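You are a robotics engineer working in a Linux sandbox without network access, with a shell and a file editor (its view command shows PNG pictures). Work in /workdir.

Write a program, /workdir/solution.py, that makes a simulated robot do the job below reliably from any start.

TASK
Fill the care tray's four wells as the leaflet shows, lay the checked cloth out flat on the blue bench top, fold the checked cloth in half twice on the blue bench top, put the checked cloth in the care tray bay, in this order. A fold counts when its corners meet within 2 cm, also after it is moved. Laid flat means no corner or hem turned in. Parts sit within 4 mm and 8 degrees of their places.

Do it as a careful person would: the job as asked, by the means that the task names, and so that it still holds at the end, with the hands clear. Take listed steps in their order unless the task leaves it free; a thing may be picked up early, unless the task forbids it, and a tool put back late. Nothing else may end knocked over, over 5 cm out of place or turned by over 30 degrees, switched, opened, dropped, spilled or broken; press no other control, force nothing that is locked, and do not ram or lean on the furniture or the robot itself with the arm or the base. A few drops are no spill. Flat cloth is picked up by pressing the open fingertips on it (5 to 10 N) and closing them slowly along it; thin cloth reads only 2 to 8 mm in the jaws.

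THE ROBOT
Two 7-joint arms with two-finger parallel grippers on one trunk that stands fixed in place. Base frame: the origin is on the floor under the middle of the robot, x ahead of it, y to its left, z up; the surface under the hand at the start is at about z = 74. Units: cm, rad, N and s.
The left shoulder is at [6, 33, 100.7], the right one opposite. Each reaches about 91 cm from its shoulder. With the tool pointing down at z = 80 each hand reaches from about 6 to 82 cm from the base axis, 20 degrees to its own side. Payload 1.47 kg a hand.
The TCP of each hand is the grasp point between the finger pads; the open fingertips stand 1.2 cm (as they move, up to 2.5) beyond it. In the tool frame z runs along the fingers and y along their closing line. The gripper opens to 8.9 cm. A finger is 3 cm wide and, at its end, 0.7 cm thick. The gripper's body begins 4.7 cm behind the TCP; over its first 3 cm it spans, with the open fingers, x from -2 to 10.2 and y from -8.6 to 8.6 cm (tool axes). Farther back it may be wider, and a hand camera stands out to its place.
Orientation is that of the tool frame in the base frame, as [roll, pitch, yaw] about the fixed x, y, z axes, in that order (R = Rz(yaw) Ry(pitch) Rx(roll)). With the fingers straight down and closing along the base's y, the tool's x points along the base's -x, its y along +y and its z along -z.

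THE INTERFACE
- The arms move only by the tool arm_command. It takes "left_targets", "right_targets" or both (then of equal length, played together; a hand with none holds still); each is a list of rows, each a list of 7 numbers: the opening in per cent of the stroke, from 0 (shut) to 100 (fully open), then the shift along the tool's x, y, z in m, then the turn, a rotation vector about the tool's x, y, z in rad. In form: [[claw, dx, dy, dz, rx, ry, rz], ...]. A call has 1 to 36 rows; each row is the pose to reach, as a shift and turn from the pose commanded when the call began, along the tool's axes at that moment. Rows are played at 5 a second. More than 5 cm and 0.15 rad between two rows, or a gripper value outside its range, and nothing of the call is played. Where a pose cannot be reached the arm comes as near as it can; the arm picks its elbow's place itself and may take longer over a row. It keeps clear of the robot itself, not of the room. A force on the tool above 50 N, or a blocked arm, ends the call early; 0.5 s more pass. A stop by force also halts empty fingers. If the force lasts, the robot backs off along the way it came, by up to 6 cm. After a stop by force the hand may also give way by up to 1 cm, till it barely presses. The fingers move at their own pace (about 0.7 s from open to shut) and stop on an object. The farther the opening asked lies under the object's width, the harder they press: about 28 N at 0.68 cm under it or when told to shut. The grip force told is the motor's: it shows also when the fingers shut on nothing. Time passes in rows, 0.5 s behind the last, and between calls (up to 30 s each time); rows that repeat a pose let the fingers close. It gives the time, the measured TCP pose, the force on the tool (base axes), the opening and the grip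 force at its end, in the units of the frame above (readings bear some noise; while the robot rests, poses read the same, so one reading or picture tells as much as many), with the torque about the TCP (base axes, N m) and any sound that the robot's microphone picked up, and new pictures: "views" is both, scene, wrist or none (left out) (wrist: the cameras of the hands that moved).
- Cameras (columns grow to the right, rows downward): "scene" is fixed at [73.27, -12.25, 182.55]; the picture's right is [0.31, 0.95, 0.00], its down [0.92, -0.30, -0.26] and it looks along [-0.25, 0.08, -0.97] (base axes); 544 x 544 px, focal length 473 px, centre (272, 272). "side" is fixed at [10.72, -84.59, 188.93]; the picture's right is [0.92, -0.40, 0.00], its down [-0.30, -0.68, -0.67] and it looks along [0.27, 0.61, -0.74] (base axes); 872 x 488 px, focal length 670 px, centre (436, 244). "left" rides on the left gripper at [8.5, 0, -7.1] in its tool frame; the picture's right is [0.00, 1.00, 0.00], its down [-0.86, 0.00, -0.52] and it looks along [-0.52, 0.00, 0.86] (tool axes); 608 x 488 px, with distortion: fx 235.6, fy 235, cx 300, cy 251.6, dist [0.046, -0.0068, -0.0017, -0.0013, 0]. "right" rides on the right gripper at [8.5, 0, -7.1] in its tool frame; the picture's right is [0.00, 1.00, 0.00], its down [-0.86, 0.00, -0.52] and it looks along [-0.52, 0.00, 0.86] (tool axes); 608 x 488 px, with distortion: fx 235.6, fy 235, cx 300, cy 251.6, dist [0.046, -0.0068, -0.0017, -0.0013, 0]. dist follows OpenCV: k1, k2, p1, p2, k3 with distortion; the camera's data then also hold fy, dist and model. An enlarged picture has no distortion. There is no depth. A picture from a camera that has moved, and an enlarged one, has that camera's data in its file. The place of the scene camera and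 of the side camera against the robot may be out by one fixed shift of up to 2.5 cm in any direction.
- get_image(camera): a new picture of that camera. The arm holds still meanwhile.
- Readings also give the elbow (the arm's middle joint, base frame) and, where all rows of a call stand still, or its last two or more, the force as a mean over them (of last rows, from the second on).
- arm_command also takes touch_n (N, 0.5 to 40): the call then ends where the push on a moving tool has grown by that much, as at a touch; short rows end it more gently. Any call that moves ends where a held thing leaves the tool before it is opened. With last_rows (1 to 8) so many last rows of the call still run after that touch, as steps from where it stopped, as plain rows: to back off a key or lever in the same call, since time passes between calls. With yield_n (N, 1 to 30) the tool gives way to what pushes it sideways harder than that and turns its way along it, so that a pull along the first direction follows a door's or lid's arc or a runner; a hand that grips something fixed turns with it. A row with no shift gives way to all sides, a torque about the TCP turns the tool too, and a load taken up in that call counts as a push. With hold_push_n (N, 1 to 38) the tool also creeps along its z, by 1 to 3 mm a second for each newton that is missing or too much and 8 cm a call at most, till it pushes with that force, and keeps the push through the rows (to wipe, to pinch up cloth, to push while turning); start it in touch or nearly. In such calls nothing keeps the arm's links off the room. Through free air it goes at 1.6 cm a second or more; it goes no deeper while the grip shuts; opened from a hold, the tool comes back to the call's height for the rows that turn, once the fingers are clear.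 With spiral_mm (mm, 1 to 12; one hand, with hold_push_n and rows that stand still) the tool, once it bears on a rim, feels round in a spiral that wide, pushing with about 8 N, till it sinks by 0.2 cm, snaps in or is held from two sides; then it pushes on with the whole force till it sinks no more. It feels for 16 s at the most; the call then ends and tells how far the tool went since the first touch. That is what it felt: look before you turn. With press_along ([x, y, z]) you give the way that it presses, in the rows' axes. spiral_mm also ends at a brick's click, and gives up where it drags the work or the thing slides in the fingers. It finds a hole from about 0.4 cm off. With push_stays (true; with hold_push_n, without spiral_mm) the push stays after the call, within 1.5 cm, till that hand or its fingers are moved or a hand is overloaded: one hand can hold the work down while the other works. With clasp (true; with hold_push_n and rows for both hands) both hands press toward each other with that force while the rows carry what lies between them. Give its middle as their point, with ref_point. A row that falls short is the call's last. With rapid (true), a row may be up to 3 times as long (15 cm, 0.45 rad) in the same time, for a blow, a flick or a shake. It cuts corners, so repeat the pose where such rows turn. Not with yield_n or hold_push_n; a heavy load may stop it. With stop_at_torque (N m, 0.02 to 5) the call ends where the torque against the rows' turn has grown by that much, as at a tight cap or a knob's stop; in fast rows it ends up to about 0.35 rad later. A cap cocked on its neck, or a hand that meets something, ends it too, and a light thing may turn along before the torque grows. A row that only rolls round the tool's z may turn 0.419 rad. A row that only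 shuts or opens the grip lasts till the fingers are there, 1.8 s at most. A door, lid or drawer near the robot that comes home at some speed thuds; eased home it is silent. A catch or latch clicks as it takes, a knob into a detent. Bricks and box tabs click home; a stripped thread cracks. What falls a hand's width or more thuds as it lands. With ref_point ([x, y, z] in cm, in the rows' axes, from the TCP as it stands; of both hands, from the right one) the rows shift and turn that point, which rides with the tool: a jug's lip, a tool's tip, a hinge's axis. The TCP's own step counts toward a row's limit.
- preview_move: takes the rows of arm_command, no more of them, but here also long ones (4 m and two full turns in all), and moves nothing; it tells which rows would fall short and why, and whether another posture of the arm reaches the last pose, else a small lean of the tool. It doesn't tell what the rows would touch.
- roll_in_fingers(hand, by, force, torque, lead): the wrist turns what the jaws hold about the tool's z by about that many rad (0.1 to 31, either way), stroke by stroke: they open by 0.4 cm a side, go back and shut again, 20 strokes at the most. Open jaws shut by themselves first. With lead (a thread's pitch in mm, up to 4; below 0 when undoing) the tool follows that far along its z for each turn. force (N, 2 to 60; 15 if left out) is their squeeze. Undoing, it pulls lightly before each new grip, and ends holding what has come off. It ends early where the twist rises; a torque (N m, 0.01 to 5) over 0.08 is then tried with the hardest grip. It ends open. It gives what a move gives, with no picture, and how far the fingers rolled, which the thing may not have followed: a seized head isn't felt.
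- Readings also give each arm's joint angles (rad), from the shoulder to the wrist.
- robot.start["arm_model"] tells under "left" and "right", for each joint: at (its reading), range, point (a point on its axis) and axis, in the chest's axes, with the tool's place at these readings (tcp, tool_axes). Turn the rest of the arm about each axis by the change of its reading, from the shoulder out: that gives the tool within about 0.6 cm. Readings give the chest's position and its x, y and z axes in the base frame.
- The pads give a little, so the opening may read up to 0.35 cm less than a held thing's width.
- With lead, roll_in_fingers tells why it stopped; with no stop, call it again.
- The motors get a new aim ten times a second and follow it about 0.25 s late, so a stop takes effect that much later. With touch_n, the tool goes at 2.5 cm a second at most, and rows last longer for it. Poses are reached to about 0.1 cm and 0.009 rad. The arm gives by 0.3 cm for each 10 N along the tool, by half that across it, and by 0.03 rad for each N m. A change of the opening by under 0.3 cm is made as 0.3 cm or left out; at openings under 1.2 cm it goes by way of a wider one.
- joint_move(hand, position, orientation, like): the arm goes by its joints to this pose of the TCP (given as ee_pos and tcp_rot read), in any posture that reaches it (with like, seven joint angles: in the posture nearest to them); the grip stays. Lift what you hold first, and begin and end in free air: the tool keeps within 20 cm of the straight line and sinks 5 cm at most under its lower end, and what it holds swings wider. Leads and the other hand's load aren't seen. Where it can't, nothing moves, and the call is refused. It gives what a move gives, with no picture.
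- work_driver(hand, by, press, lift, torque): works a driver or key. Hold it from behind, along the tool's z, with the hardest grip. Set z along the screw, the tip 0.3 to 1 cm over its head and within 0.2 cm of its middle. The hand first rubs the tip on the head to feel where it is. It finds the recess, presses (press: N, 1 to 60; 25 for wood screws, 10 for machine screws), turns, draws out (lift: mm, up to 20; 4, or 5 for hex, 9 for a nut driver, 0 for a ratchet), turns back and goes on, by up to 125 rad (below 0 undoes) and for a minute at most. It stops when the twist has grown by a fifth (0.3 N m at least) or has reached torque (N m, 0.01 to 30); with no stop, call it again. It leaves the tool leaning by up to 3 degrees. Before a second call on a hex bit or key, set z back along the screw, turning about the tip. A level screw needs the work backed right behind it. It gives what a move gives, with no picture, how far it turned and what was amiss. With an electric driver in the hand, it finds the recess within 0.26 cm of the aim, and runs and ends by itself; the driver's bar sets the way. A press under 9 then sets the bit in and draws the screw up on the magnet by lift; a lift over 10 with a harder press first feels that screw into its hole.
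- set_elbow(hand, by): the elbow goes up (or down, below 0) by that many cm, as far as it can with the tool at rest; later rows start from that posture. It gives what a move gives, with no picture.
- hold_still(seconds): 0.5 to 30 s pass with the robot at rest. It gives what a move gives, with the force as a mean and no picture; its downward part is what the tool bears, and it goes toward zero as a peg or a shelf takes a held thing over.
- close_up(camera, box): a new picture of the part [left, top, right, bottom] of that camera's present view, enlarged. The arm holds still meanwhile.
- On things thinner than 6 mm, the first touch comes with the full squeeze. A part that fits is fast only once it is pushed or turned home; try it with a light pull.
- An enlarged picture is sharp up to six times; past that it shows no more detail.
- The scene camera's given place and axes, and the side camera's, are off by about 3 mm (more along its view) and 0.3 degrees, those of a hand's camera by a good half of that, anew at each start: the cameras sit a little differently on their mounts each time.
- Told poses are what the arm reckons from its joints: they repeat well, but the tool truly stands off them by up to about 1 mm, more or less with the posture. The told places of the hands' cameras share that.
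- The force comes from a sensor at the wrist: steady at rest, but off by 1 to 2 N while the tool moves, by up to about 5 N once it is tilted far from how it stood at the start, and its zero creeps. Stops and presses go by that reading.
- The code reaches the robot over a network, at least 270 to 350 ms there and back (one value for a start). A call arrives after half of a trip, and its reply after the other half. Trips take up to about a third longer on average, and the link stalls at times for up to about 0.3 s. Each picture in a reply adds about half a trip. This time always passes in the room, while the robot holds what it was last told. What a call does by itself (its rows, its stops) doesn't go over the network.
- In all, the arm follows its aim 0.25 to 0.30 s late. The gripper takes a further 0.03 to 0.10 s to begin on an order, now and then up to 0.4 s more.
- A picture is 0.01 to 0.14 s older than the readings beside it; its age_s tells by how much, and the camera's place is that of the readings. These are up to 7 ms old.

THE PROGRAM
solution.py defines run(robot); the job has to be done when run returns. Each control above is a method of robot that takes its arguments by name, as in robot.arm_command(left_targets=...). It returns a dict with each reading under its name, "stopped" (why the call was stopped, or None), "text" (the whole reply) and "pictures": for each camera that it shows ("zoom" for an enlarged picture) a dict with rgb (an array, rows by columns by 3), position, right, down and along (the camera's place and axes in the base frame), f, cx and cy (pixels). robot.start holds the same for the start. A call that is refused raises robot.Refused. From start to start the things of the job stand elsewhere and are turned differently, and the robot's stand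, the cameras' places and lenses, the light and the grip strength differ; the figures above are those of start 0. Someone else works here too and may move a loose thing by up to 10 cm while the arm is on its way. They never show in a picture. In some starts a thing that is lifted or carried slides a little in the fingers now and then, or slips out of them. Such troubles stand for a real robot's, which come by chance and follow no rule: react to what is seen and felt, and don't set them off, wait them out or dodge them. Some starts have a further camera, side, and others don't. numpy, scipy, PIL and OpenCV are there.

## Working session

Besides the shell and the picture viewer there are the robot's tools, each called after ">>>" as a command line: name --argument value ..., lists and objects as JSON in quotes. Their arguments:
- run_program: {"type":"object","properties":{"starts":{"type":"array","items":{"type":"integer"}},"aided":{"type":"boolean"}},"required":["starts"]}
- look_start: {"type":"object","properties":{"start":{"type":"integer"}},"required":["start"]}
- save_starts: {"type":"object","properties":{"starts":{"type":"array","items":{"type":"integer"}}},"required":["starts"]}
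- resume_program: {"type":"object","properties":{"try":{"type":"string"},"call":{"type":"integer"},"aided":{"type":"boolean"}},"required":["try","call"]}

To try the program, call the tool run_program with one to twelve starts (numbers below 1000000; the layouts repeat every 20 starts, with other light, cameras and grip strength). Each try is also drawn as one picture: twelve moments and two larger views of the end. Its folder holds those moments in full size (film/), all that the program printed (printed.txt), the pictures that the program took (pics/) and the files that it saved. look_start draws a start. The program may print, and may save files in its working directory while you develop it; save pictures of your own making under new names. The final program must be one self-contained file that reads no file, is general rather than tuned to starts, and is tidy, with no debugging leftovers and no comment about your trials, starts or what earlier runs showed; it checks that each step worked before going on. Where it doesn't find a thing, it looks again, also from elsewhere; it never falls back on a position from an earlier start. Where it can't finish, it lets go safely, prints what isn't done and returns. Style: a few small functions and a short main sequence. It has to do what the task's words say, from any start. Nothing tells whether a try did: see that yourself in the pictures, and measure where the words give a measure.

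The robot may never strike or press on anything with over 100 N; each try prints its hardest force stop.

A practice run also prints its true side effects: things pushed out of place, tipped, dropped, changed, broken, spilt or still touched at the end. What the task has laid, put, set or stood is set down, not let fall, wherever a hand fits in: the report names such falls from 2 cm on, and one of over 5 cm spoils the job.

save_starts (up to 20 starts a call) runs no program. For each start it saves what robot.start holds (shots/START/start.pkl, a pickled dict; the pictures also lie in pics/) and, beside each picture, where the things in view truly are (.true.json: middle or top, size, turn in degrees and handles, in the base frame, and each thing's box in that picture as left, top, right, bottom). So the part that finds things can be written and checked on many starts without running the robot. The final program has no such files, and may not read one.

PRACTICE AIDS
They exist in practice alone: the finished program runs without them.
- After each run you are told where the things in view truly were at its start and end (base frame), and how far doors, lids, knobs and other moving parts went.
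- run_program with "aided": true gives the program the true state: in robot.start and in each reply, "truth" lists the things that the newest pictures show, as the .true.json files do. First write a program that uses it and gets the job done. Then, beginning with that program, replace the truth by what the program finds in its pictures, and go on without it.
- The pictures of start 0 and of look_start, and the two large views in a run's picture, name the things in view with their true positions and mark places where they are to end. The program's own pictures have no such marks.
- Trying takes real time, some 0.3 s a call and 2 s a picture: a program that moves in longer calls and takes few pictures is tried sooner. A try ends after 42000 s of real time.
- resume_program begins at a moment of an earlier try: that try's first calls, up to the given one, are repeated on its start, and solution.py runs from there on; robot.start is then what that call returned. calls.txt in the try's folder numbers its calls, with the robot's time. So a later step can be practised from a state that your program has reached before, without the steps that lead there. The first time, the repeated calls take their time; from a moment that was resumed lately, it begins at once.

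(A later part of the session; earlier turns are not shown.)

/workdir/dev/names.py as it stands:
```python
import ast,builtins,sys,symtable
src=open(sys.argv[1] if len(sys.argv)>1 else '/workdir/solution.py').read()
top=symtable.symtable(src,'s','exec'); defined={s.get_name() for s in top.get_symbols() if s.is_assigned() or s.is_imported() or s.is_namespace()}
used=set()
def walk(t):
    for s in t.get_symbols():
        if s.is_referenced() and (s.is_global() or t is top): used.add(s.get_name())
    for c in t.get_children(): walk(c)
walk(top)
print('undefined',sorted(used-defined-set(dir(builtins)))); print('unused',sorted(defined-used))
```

```bash
cd /workdir; ls; cat final.sh; wc -l src/*.py
```

```text
__pycache__
dev
final.sh
final_108.py
last.sh
mk.sh
mont.py
pics
runs
shots
solution.py
src
src_038
src_044
src_048
src_054
src_064
src_083
src_084
src_096
src_103
src_104
src_107
src_108
src_126
start0
view
#!/bin/bash
cd /workdir
cat src/m[0-7]*.py | grep -v DEBUG | sed 's/except self.robot.Refused as e:/except self.robot.Refused:/' > solution.py
python3 dev/names.py; python3 -m py_compile solution.py && wc -l solution.py
   36 src/m0_head.py
  200 src/m1_motion.py
  106 src/m2_view.py
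  225 src/m3_find.py
  247 src/m4_fill.py
  178 src/m5_cloth.py
  490 src/m6_spread.py
  161 src/m7_fold.py
 1643 total
```

```bash
cd /workdir; cat src/m0_head.py src/m5_cloth.py src/m7_fold.py
```

```text
"""Fill the care tray, spread the checked cloth, fold it twice and lay it in the tray's bay.

Lengths are in cm, angles in degrees, heights are counted from the bench top.
"""
from collections import namedtuple
from itertools import chain, combinations, islice, product

import cv2
import numpy as np
from scipy import ndimage, optimize, spatial, special
from scipy.spatial.transform import Rotation

DEBUG = True
BENCH_Z = 74.0
HANDS = ("left", "right")
SIDE = {"left": 1, "right": -1}
SHOULDER = {"left": np.array([6.0, 33.0, 100.7]), "right": np.array([6.0, -33.0, 100.7])}
FINGERTIP = 2.5      # how far the fingertips stand beyond the TCP
STROKE = 8.88        # the jaws' full opening
LENS = np.array([8.5, 0, -7.0])      # a hand's camera in the tool frame, and its axes
LENS_AXES = np.array([[0, 1, 0], [-0.856, 0, -0.517], [-0.517, 0, 0.856]])

TRAY = np.array([14.6, 11.55])       # half its length and width
RIM, WELL_FLOOR, BAY_FLOOR = 2.8, 1.4, 0.6
BAY, BAY_HALF = np.array([-3.05, 0]), 10.75      # in the tray's frame, like the wells and the block they are in
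BLOCK, BLOCK_HALF = np.array([11.2, 0]), np.array([3.4, 11.55])

# The parts in the leaflet's order. Body is the height of the widest stretch, hold that of the fingertips
# in a grasp; rounds are the circles (height, radius) that show from above, the uppermost first.
Part = namedtuple("Part", "name radius height body hold rounds well")
PARTS = (Part("flax oil bottle", 1.8, 9.9, 6.2, 3.6, ((9.8, 1.05), (6.0, 1.8)), (10.9, 8.25)),
         Part("wax tin", 2.5, 3.4, 3.4, 1.5, ((3.3, 2.47), (3.4, 1.9)), (10.9, 2.7)),
         Part("scouring salt jar", 1.95, 7.0, 7.0, 3.0, ((6.9, 1.9),), (10.9, -2.95)),
         Part("pot brush", 2.2, 7.1, 3.5, 1.6, ((6.5, 1.63), (3.5, 2.2)), (10.9, -8.15)))
BOTTLE, TIN, JAR, BRUSH = PARTS
PLAY = 0.1                           # between a part and the wall of its well


# ---------------------------------------------------------------- seeing the cloth

CLOTH = 33.4         # the length of a hem
CHECK = CLOTH / 12   # from one red check to the next
FIRST_CHECK = 0.85   # from two of the hems to the first red check; from the other two it is half a period more
SCRAP = 0.05         # a patch under this share of the cloth is taken for something else
TRACE = 0.25         # between the points of an outline

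# A place on a hem: the directions along the hem and into the cloth, the kinds (+1 or -1) of that hem and, at a
# corner, of the hem that runs inward, and how sure all this is.
Hold = namedtuple("Hold", "xy along inward kind side sure")


def cloth_mask(warm, green, light, glare, seen, on_tray, cell):
    """The cloth among the places seen. Its pale checks are told from worn paint by the edges round them."""
    seen = ndimage.binary_erosion(seen, iterations=3)
    unlike = warm - 0.15 * light - green
    bench = seen & (unlike < 0.08)
    if bench.any():
        unlike += np.where(glare, 4, 0.6) * np.maximum(light - np.percentile(light[bench], 97), 0) * (warm > 0.1)
    unlike_wood = np.minimum(0.87 - warm - 2.5 * green + 0.28 * np.minimum(light, 0), 0.8 * (light + warm / 2 - green / 3 + 1.35))
    unlike[on_tray] = np.minimum(unlike, unlike_wood)[on_tray]
    checked = seen & (disc_mean(seen & (green < -0.17) & (light > -2.2), 2.7, cell) > 0.005)
    marks = np.zeros(seen.shape, np.int32)
    marks[ndimage.binary_erosion(~checked | (unlike < 0.08), border_value=1)] = 1
    marks[ndimage.binary_erosion(checked & (unlike > 0.33), iterations=2)] = 2
    tones = np.dstack([np.minimum(unlike, 0.45), 0.4 * light, 0 * light])
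    cv2.watershed(np.clip(128 + 150 * tones, 0, 255).astype(np.uint8), marks)
    mask = largest(disc_mean(marks == 2, 0.3, cell) > 0.4)
    return ndimage.binary_fill_holes(disc_mean(disc_mean(mask, 1, cell) > 0.001, 1, cell) > 0.999)


class Cloth:
    """The cloth's outline and checks, as one picture shows them."""

    def __init__(self, view, places, tray, near_edge):
        height = 0.2 + BAY_FLOOR * (tray.distance(places) < 0)
        warm, green, light = (cv2.GaussianBlur(tint, (0, 0), 1) for tint in view.tints(places, height))
        colours = view.colours(places, height)
        seen = (colours.max(2) > 0) & (tray.distance(places, BLOCK, BLOCK_HALF) > 0) & (places[..., 0] > near_edge - 1.5)
        self.places, self.cell, self.eye = places, cell_of(places), view.eye
        self.red = (warm / 4 - green).astype(np.float32)
        mask = cloth_mask(warm, green, light, colours[..., 1] > 246, seen, tray.distance(places) < 1.5, self.cell)
        self.depth = ndimage.distance_transform_edt(mask) * self.cell
        self.share = mask.sum() * (self.cell / CLOTH) ** 2
        if self.share > SCRAP:
            self.centre = places[mask].mean(0)
            rim = max(cv2.findContours(mask.astype(np.uint8), cv2.RETR_EXTERNAL, cv2.CHAIN_APPROX_NONE)[0], key=len)
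            rim = ndimage.gaussian_filter1d(places[rim[:, 0, 1], rim[:, 0, 0]], 2, axis=0, mode="wrap")
            run = np.r_[0, np.cumsum(np.linalg.norm(np.diff(rim, axis=0), axis=1))]
            self.outline = np.c_[tuple(np.interp(np.arange(0, run[-1], TRACE), run, values) for values in rim.T)]

    def inside(self, xy, depth):
        """The nearest place that lies so deep within the outline."""
        places = self.places[self.depth >= min(depth, self.depth.max())]
        return places[np.argmin(np.linalg.norm(places - xy, axis=1))]

    def stretch(self, index, start, end):
        """The outline from so many cm past one of its points to so many."""
        steps = np.round(np.linspace(start, end, round(abs(end - start) / TRACE) + 1) / TRACE).astype(int)
        return self.outline.take(index + steps, axis=0, mode="wrap")

    def checks(self, origin, along, inward, ahead, deep):
        """The redness at a grid of distances along and inward from a place."""
        cells = (origin + ahead[..., None] * along + deep[..., None] * inward - self.places[0, 0]) / self.cell
        return cv2.remap(self.red, cells[..., ::-1].astype(np.float32), None, cv2.INTER_LINEAR)

    def hem_match(self, origin, along, inward, depth):
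        """Near +1 or -1 if the checks lie as they do beside a hem of that kind, else near 0."""
        ahead, deep = np.meshgrid(0.2 + np.arange(0, 2, 1 / 16) * CHECK, 0.2 + np.arange(0, depth, 1 / 16) * CHECK)
        red = self.checks(origin, along, inward, ahead, deep)
        return float(np.mean(red * np.cos(2 * np.pi * (deep - FIRST_CHECK) / CHECK)) / (0.42 * red.std() + 0.002))

    def tips(self, span=3):
        """The outline's sharp points: their index and the angle there."""
        before, after = (np.roll(self.outline, round(way * span / TRACE), axis=0) - self.outline for way in (1, -1))
        angles = np.degrees(np.arctan2(cross(after, before), (after * before).sum(1))) % 360
        sharp = (angles == ndimage.minimum_filter1d(angles, round(span / TRACE), mode="wrap")) & (angles < 135)
        return [(index, angles[index]) for index in np.flatnonzero(sharp)]

    def corner(self, index):
        """The two holds at a sharp point of the outline, one for each of its hems."""
        (a, first), (b, second) = (line_through(self.stretch(index, way * 0.75, way * 4)) for way in (1, -1))
        xy = self.outline[index]
        if cross(first, second) > 0.5:
            xy = a + first * cross(b - a, second) / cross(first, second)
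        one, other = self.hem_match(xy, first, second, 2), self.hem_match(xy, second, first, 2)
        sure = min(abs(one), abs(other), 1) * ramp(abs(first @ second), 0.6, 0.25) * ramp(length(xy - self.outline[index]), 1.4, 0.7)
        return (Hold(xy, first, second, np.sign(one), np.sign(other), sure),
                Hold(xy, second, first, np.sign(other), np.sign(one), sure))

    def hem_end(self, index, way, kind):
        """Follows a hem from a corner. The farthest hold on it, and how far along that is."""
        found = None, 0
        for run in np.arange(4, CLOTH - 3):
            middle, along = line_through(self.stretch(index, way * (run - CHECK), way * (run + CHECK)))
            inward = turned(along, 90 * way)
            match = kind * self.hem_match(middle - CHECK * along, along, inward, 1)
            if match > 0.6:
                found = Hold(middle, -along, inward, kind, 0, min(match, 1)), run
            elif run > found[1] + 4:
                break
        return found

    def oblong(self):
        """The corners of the four straight sides that fit the outline, and how far each is from the cloth."""
        box = cv2.boxPoints(cv2.minAreaRect(self.outline.astype(np.float32))).astype(float)
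        sides = []
        for a, b in zip(box, np.roll(box, -1, axis=0)):
            share, off = (self.outline - a) @ (b - a) / length(b - a) ** 2, np.abs(cross(self.outline - a, unit(b - a)))
            near = (np.abs(share - 0.5) < 0.42) & (off < 2.5)
            sides.append(line_through(self.outline[near]) if near.sum() > 20 else (a, unit(b - a)))
        corners = np.array([a + u * cross(b - a, v) / cross(u, v) for (a, u), (b, v) in zip(sides[-1:] + sides, sides)])
        return corners, np.linalg.norm(self.outline[:, None] - corners, axis=2).min(0)

    def bluntness(self):
        """For each corner of the oblong: above 0 if the cloth is turned in there, so that it falls short and has no point."""
        corners, gaps = self.oblong()
        nearest = np.linalg.norm(self.outline[:, None] - corners, axis=2).argmin(0)
        points = [(self.stretch(index, -2, 2)[[0, -1]].mean(0) - self.outline[index]) @ unit(corners.mean(0) - corner)
                  for index, corner in zip(nearest, corners)]
        return gaps - points + 0.12

    def farthest(self, direction):
        """The point of the outline that lies farthest in a direction."""
        return special.softmax(10 * self.outline @ direction) @ self.outline

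    def corner_heights(self, other):
        """How high the tip stands at each corner of the oblong, by how far it shifts in another picture."""
        moved = (self.eye - other.eye)[:2]
        shifts = np.array([(other.farthest(outward) - self.farthest(outward)) @ unit(moved)
                           for outward in map(unit, self.oblong()[0] - self.centre)])
        return (shifts - np.sort(shifts)[1]) * self.eye[2] / max(length(moved), 5)

    def has_size(self, times, leeway=1.0):
        """Whether the outline is as long and as wide as that of the cloth folded in half so many times."""
        corners, gaps = self.oblong()
        opposite = np.linalg.norm(corners - np.roll(corners, 1, axis=0), axis=1).reshape(2, 2)
        excess = opposite[:, np.argsort(opposite.sum(0))] - CLOTH / np.array([(1, 1), (2, 1), (2, 2)][times])
        if times == 0:
            return self.share > 0.97 and excess.min() > -1.1 and excess.mean(0).min() > -0.6 and gaps.max() < 4.2
        return (self.share * 2 ** times > 1 - 0.08 * leeway and -1.3 * leeway < excess.min()
                and excess.max() < (1.1 + 0.3 * times) * leeway and gaps.max() < 1.8 * leeway)

    def evenness(self):
        """How evenly the checks run on over the whole top layer, both ways; a pleat breaks their beat."""
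        places, red = self.places[self.depth > 1.2], self.red[self.depth > 1.2]
        red = (red - red.mean()) / red.std()
        return min(max(abs(np.mean(red * np.exp(2j * np.pi * places @ heading(angle_of(side) + slant) / CHECK)))
                       for slant in range(-6, 7)) for side in np.diff(self.oblong()[0][:3], axis=0))

    def corner_flaw(self, crease_side):
        """How much the checks in the corners away from the crease differ from those one period farther in,
        as they do where the top layer falls short of the others or curls up."""
        corners, flaws = self.oblong()[0], []
        ahead, deep = np.meshgrid(*[np.arange(0.5, 3, 0.1)] * 2)
        for i in np.argsort(corners @ heading(crease_side))[:2]:
            sides = unit(corners[i - 1] - corners[i]), unit(corners[i - 3] - corners[i])
            outer, inner = (self.checks(corners[i], *sides, ahead + shift, deep + shift) for shift in (0, CHECK))
            flaws.append(np.abs(outer - inner)[ahead + deep < 3.45].mean())
        return max(flaws) / self.red[self.depth > 1].std()

    def lies_folded(self, times):
        """Whether the cloth lies folded in half so many times; for none, whether it lies flat."""
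        return self.has_size(times) and (self.bluntness().max() < 0 if times == 0 else times == 1 or self.evenness() > 0.31)


def cross(a, b):
    return a[..., 0] * b[..., 1] - a[..., 1] * b[..., 0]


def line_through(points):
    """The middle of some points, and the direction in which they run."""
    middle = points.mean(0)
    along = np.linalg.svd(points - middle)[2][0]
    return middle, along * np.sign(along @ (points[-1] - points[0]) + 1e-9)


# ---------------------------------------------------------------- folding the cloth and putting it away

# The fingertips' course over the tray's left wall: how far to the left of the bay's middle, and how high.
INTO_THE_BAY = ((19, 7), (2, 7), (-4, 3.1), (-6.5, 1.9))
ATTEMPTS = 7         # how often the cloth is spread and folded at most


def middle_lines(cloth):
    """The two lines that halve an oblong cloth, each by its ends, the shorter one first."""
    corners = cloth.oblong()[0]
    middles = (corners + np.roll(corners, 1, axis=0)) / 2
    return sorted((middles[::2], middles[1::2]), key=lambda ends: length(ends[0] - ends[1]))


def first_fold_plans(things, cloth):
    """The first fold is laid aslant, to leave both arms room at the short line of the second."""
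    for (a, b), turn in product(middle_lines(cloth), (90, -90)):
        along = unit(b - a)
        pinches = (Pinch(xy, angle_of(along) + turn, 45) for xy in (a + 2 * along, b - 2 * along))
        yield from pair_plans(things, *pinches, FIRST_FOLD, (60, -60, 53, -53))


def second_fold_plans(things, cloth, crease_side):
    """The second fold is laid with its crease toward the robot."""
    hems, crease = sorted(middle_lines(cloth)[0], key=lambda xy: xy @ heading(crease_side))
    along = unit(crease - hems)
    for facing in angle_of(along) + np.array([90, -90]):
        pinches = Pinch(crease - 1.6 * along, facing, 55), Pinch(hems + 1.8 * along, facing, 55, 20 * along)
        yield from (plan for plan in pair_plans(things, *pinches, SECOND_FOLD, (15, 0, 30)) if heading(plan.direction)[0] < 0)


def spread(rig, things):
    """Works on the cloth till it lies flat where it can be folded, and returns it."""
    spreader = Spreader()
    for _ in range(30):
        cloth = look_at_cloth(rig, things)
        if not spreader.smooth(rig, things, cloth):
            if cloth.lies_folded(0) and first_possible(rig, first_fold_plans(things, cloth)):
                return cloth
            spreader.lift(rig, things, cloth)
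    raise Undone("the cloth does not lie flat")


def fold(rig, things, cloth, crease_side=None):
    """Lifts the cloth by its middle line, so that its halves hang together, and lays it down.
    Returns it and which way its new crease faces. The pleat that a miss leaves in the crease is taken up by the next pinch."""
    first = crease_side is None
    for _ in range(4):
        plan = first_possible(rig, first_fold_plans(things, cloth) if first else second_fold_plans(things, cloth, crease_side))
        if not plan:
            break
        done = relay(rig, things, plan)
        if DEBUG: say('FOLD%d' % (2 - first) + ('' if done else ' FAILED'), plan.direction); folded(rig, plan)
        cloth = look_at_cloth(rig, things)
        if done and cloth.lies_folded(1 if first else 2):
            return cloth, plan.direction
        if not (cloth.lies_folded(0) if first else cloth.has_size(1, leeway=2.4) and cloth.share > 0.46):
            break
    raise Undone("the cloth is not folded")


def towing(course, ahead):
    """The spots that tow the folded cloth along a course of places and heights, the hand turning as the cloth does."""
    way, tail = [], course[0][:2] - 9 * ahead
    for a, b in zip(course, course[1:]):
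        for point in np.linspace(a, b, int(length(b - a) / 2) + 2)[1:]:
            ahead = unit(point[:2] - tail)
            tail = point[:2] - 9 * ahead
            way.append(spot(point, point[2], angle_of(ahead) + 90, 0, -20 * ahead))
    return way


def tow(rig, things, cloth, crease_side):
    """Closes the right hand on the middle of the crease, with one finger beyond it, and draws the cloth over the wall
    into the bay, its layers lying on each other all the way. Returns which way the crease then faces."""
    crease, opposite = max((ends[::order] for ends in middle_lines(cloth) for order in (1, -1)),
                           key=lambda ends: ends[0] @ heading(crease_side))
    outward = unit(crease - opposite)
    crease = crease + outward * max((xy - crease) @ outward for xy in cloth.outline if abs(cross(xy - crease, outward)) < 2)
    bite, half = 3.1, 2.1
    grasp = reaching("right", spot(crease + (half - bite) * outward, 0.9, angle_of(outward) + 90, jaws(2 * half), -4 * outward), True)
    course = [np.r_[crease - bite * outward, height] for height in (1, 4)]
    course += [np.r_[things.tray.place(BAY + (-0.3, aside)), height] for aside, height in INTO_THE_BAY]
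    if not can_pinch(things, "right", grasp):
        raise Undone("the folded cloth cannot be taken")
    if rig.move({"right": [grasp + [0, 0, 15, 0, 0, 0, 0]]}) and pinch_up(rig, {"right": grasp}, 4, -half * outward, push=9):
        if not rig.move({"right": towing(course, outward)}, step=2.5):
            lower(rig, "right", 1.9)
        crease_side = rig.at("right")[3] - 90
        things.cloth = rig.at("right")[:2] - 6 * heading(crease_side)
        if DEBUG: info(rig, ['right'], 'stow'); say('TOW', rig.opening('right'))
    let_go(rig, ["right"], 30)
    return crease_side


def stow(rig, things, cloth, crease_side):
    """Takes the folded cloth to the bay. If the jaws do not get all its layers, these lie too loosely in each other."""
    for _ in range(3):
        park(rig, "left")
        survey(rig, things)
        crease_side = tow(rig, things, cloth, crease_side)
        before, cloth = cloth, look_at_cloth(rig, things)
        if DEBUG: say('FLAW %.2f' % cloth.corner_flaw(crease_side))
        if not cloth.lies_folded(2) or cloth.corner_flaw(crease_side) > 0.8:
            break
        if things.tray.distance(cloth.outline, BAY, BAY_HALF).max() < 0.3:
            return
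        if things.free_bench(cloth.outline).min() < -1 or length(cloth.centre - before.centre) < 2.5:
            break
    raise Undone("the cloth does not lie folded in the bay")


def put_cloth_away(rig, things):
    for attempt in range(ATTEMPTS):
        try:
            cloth = spread(rig, things)
            cloth, crease_side = fold(rig, things, cloth)
            cloth, crease_side = fold(rig, things, cloth, crease_side)
            if DEBUG: say('FLAW %.2f' % cloth.corner_flaw(crease_side))
            flaw = look_at_cloth(rig, things, beyond=16).corner_flaw(crease_side)
            if DEBUG: say('%.2f' % flaw, 'z', np.ptp(np.array(tr(rig)['own_corners'])[:, 2]).round(1))
            if flaw > 0.62 and attempt < ATTEMPTS - 1:
                raise Undone("the corners of the folded cloth do not meet")
            return stow(rig, things, cloth, crease_side)
        except Undone as undone:
            if DEBUG: say('UNDONE')
            if attempt == ATTEMPTS - 1:
                raise Trouble(undone)


# ---------------------------------------------------------------- the job

def fill_tray(rig, things):
    for part in PARTS:
        if part not in things.placed:
            fill_well(rig, things, part)


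def run(robot):
    rig, things = Rig(robot), Things()
    try:
        park(rig, "left")
        survey(rig, things)
        calibrate(rig, things)
        fill_tray(rig, things)
        if DEBUG: say('filled', _n[0], rig.now['t'])
        put_cloth_away(rig, things)
        things.placed = {part for part in PARTS if seated(rig, things, part)}
        if DEBUG: say('SEATED', len(things.placed))
        fill_tray(rig, things)
        print("Done: the wells are filled and the folded cloth lies in the bay.")
    except (Trouble, robot.Refused) as trouble:
        print("Not done:", trouble)
        if DEBUG: say('TROUBLE', trouble)
    for hand in HANDS:
        if rig.is_gripping(hand):
            lower(rig, hand, 1.5)
            let_go(rig, [hand], 80)
        park(rig, hand)
```

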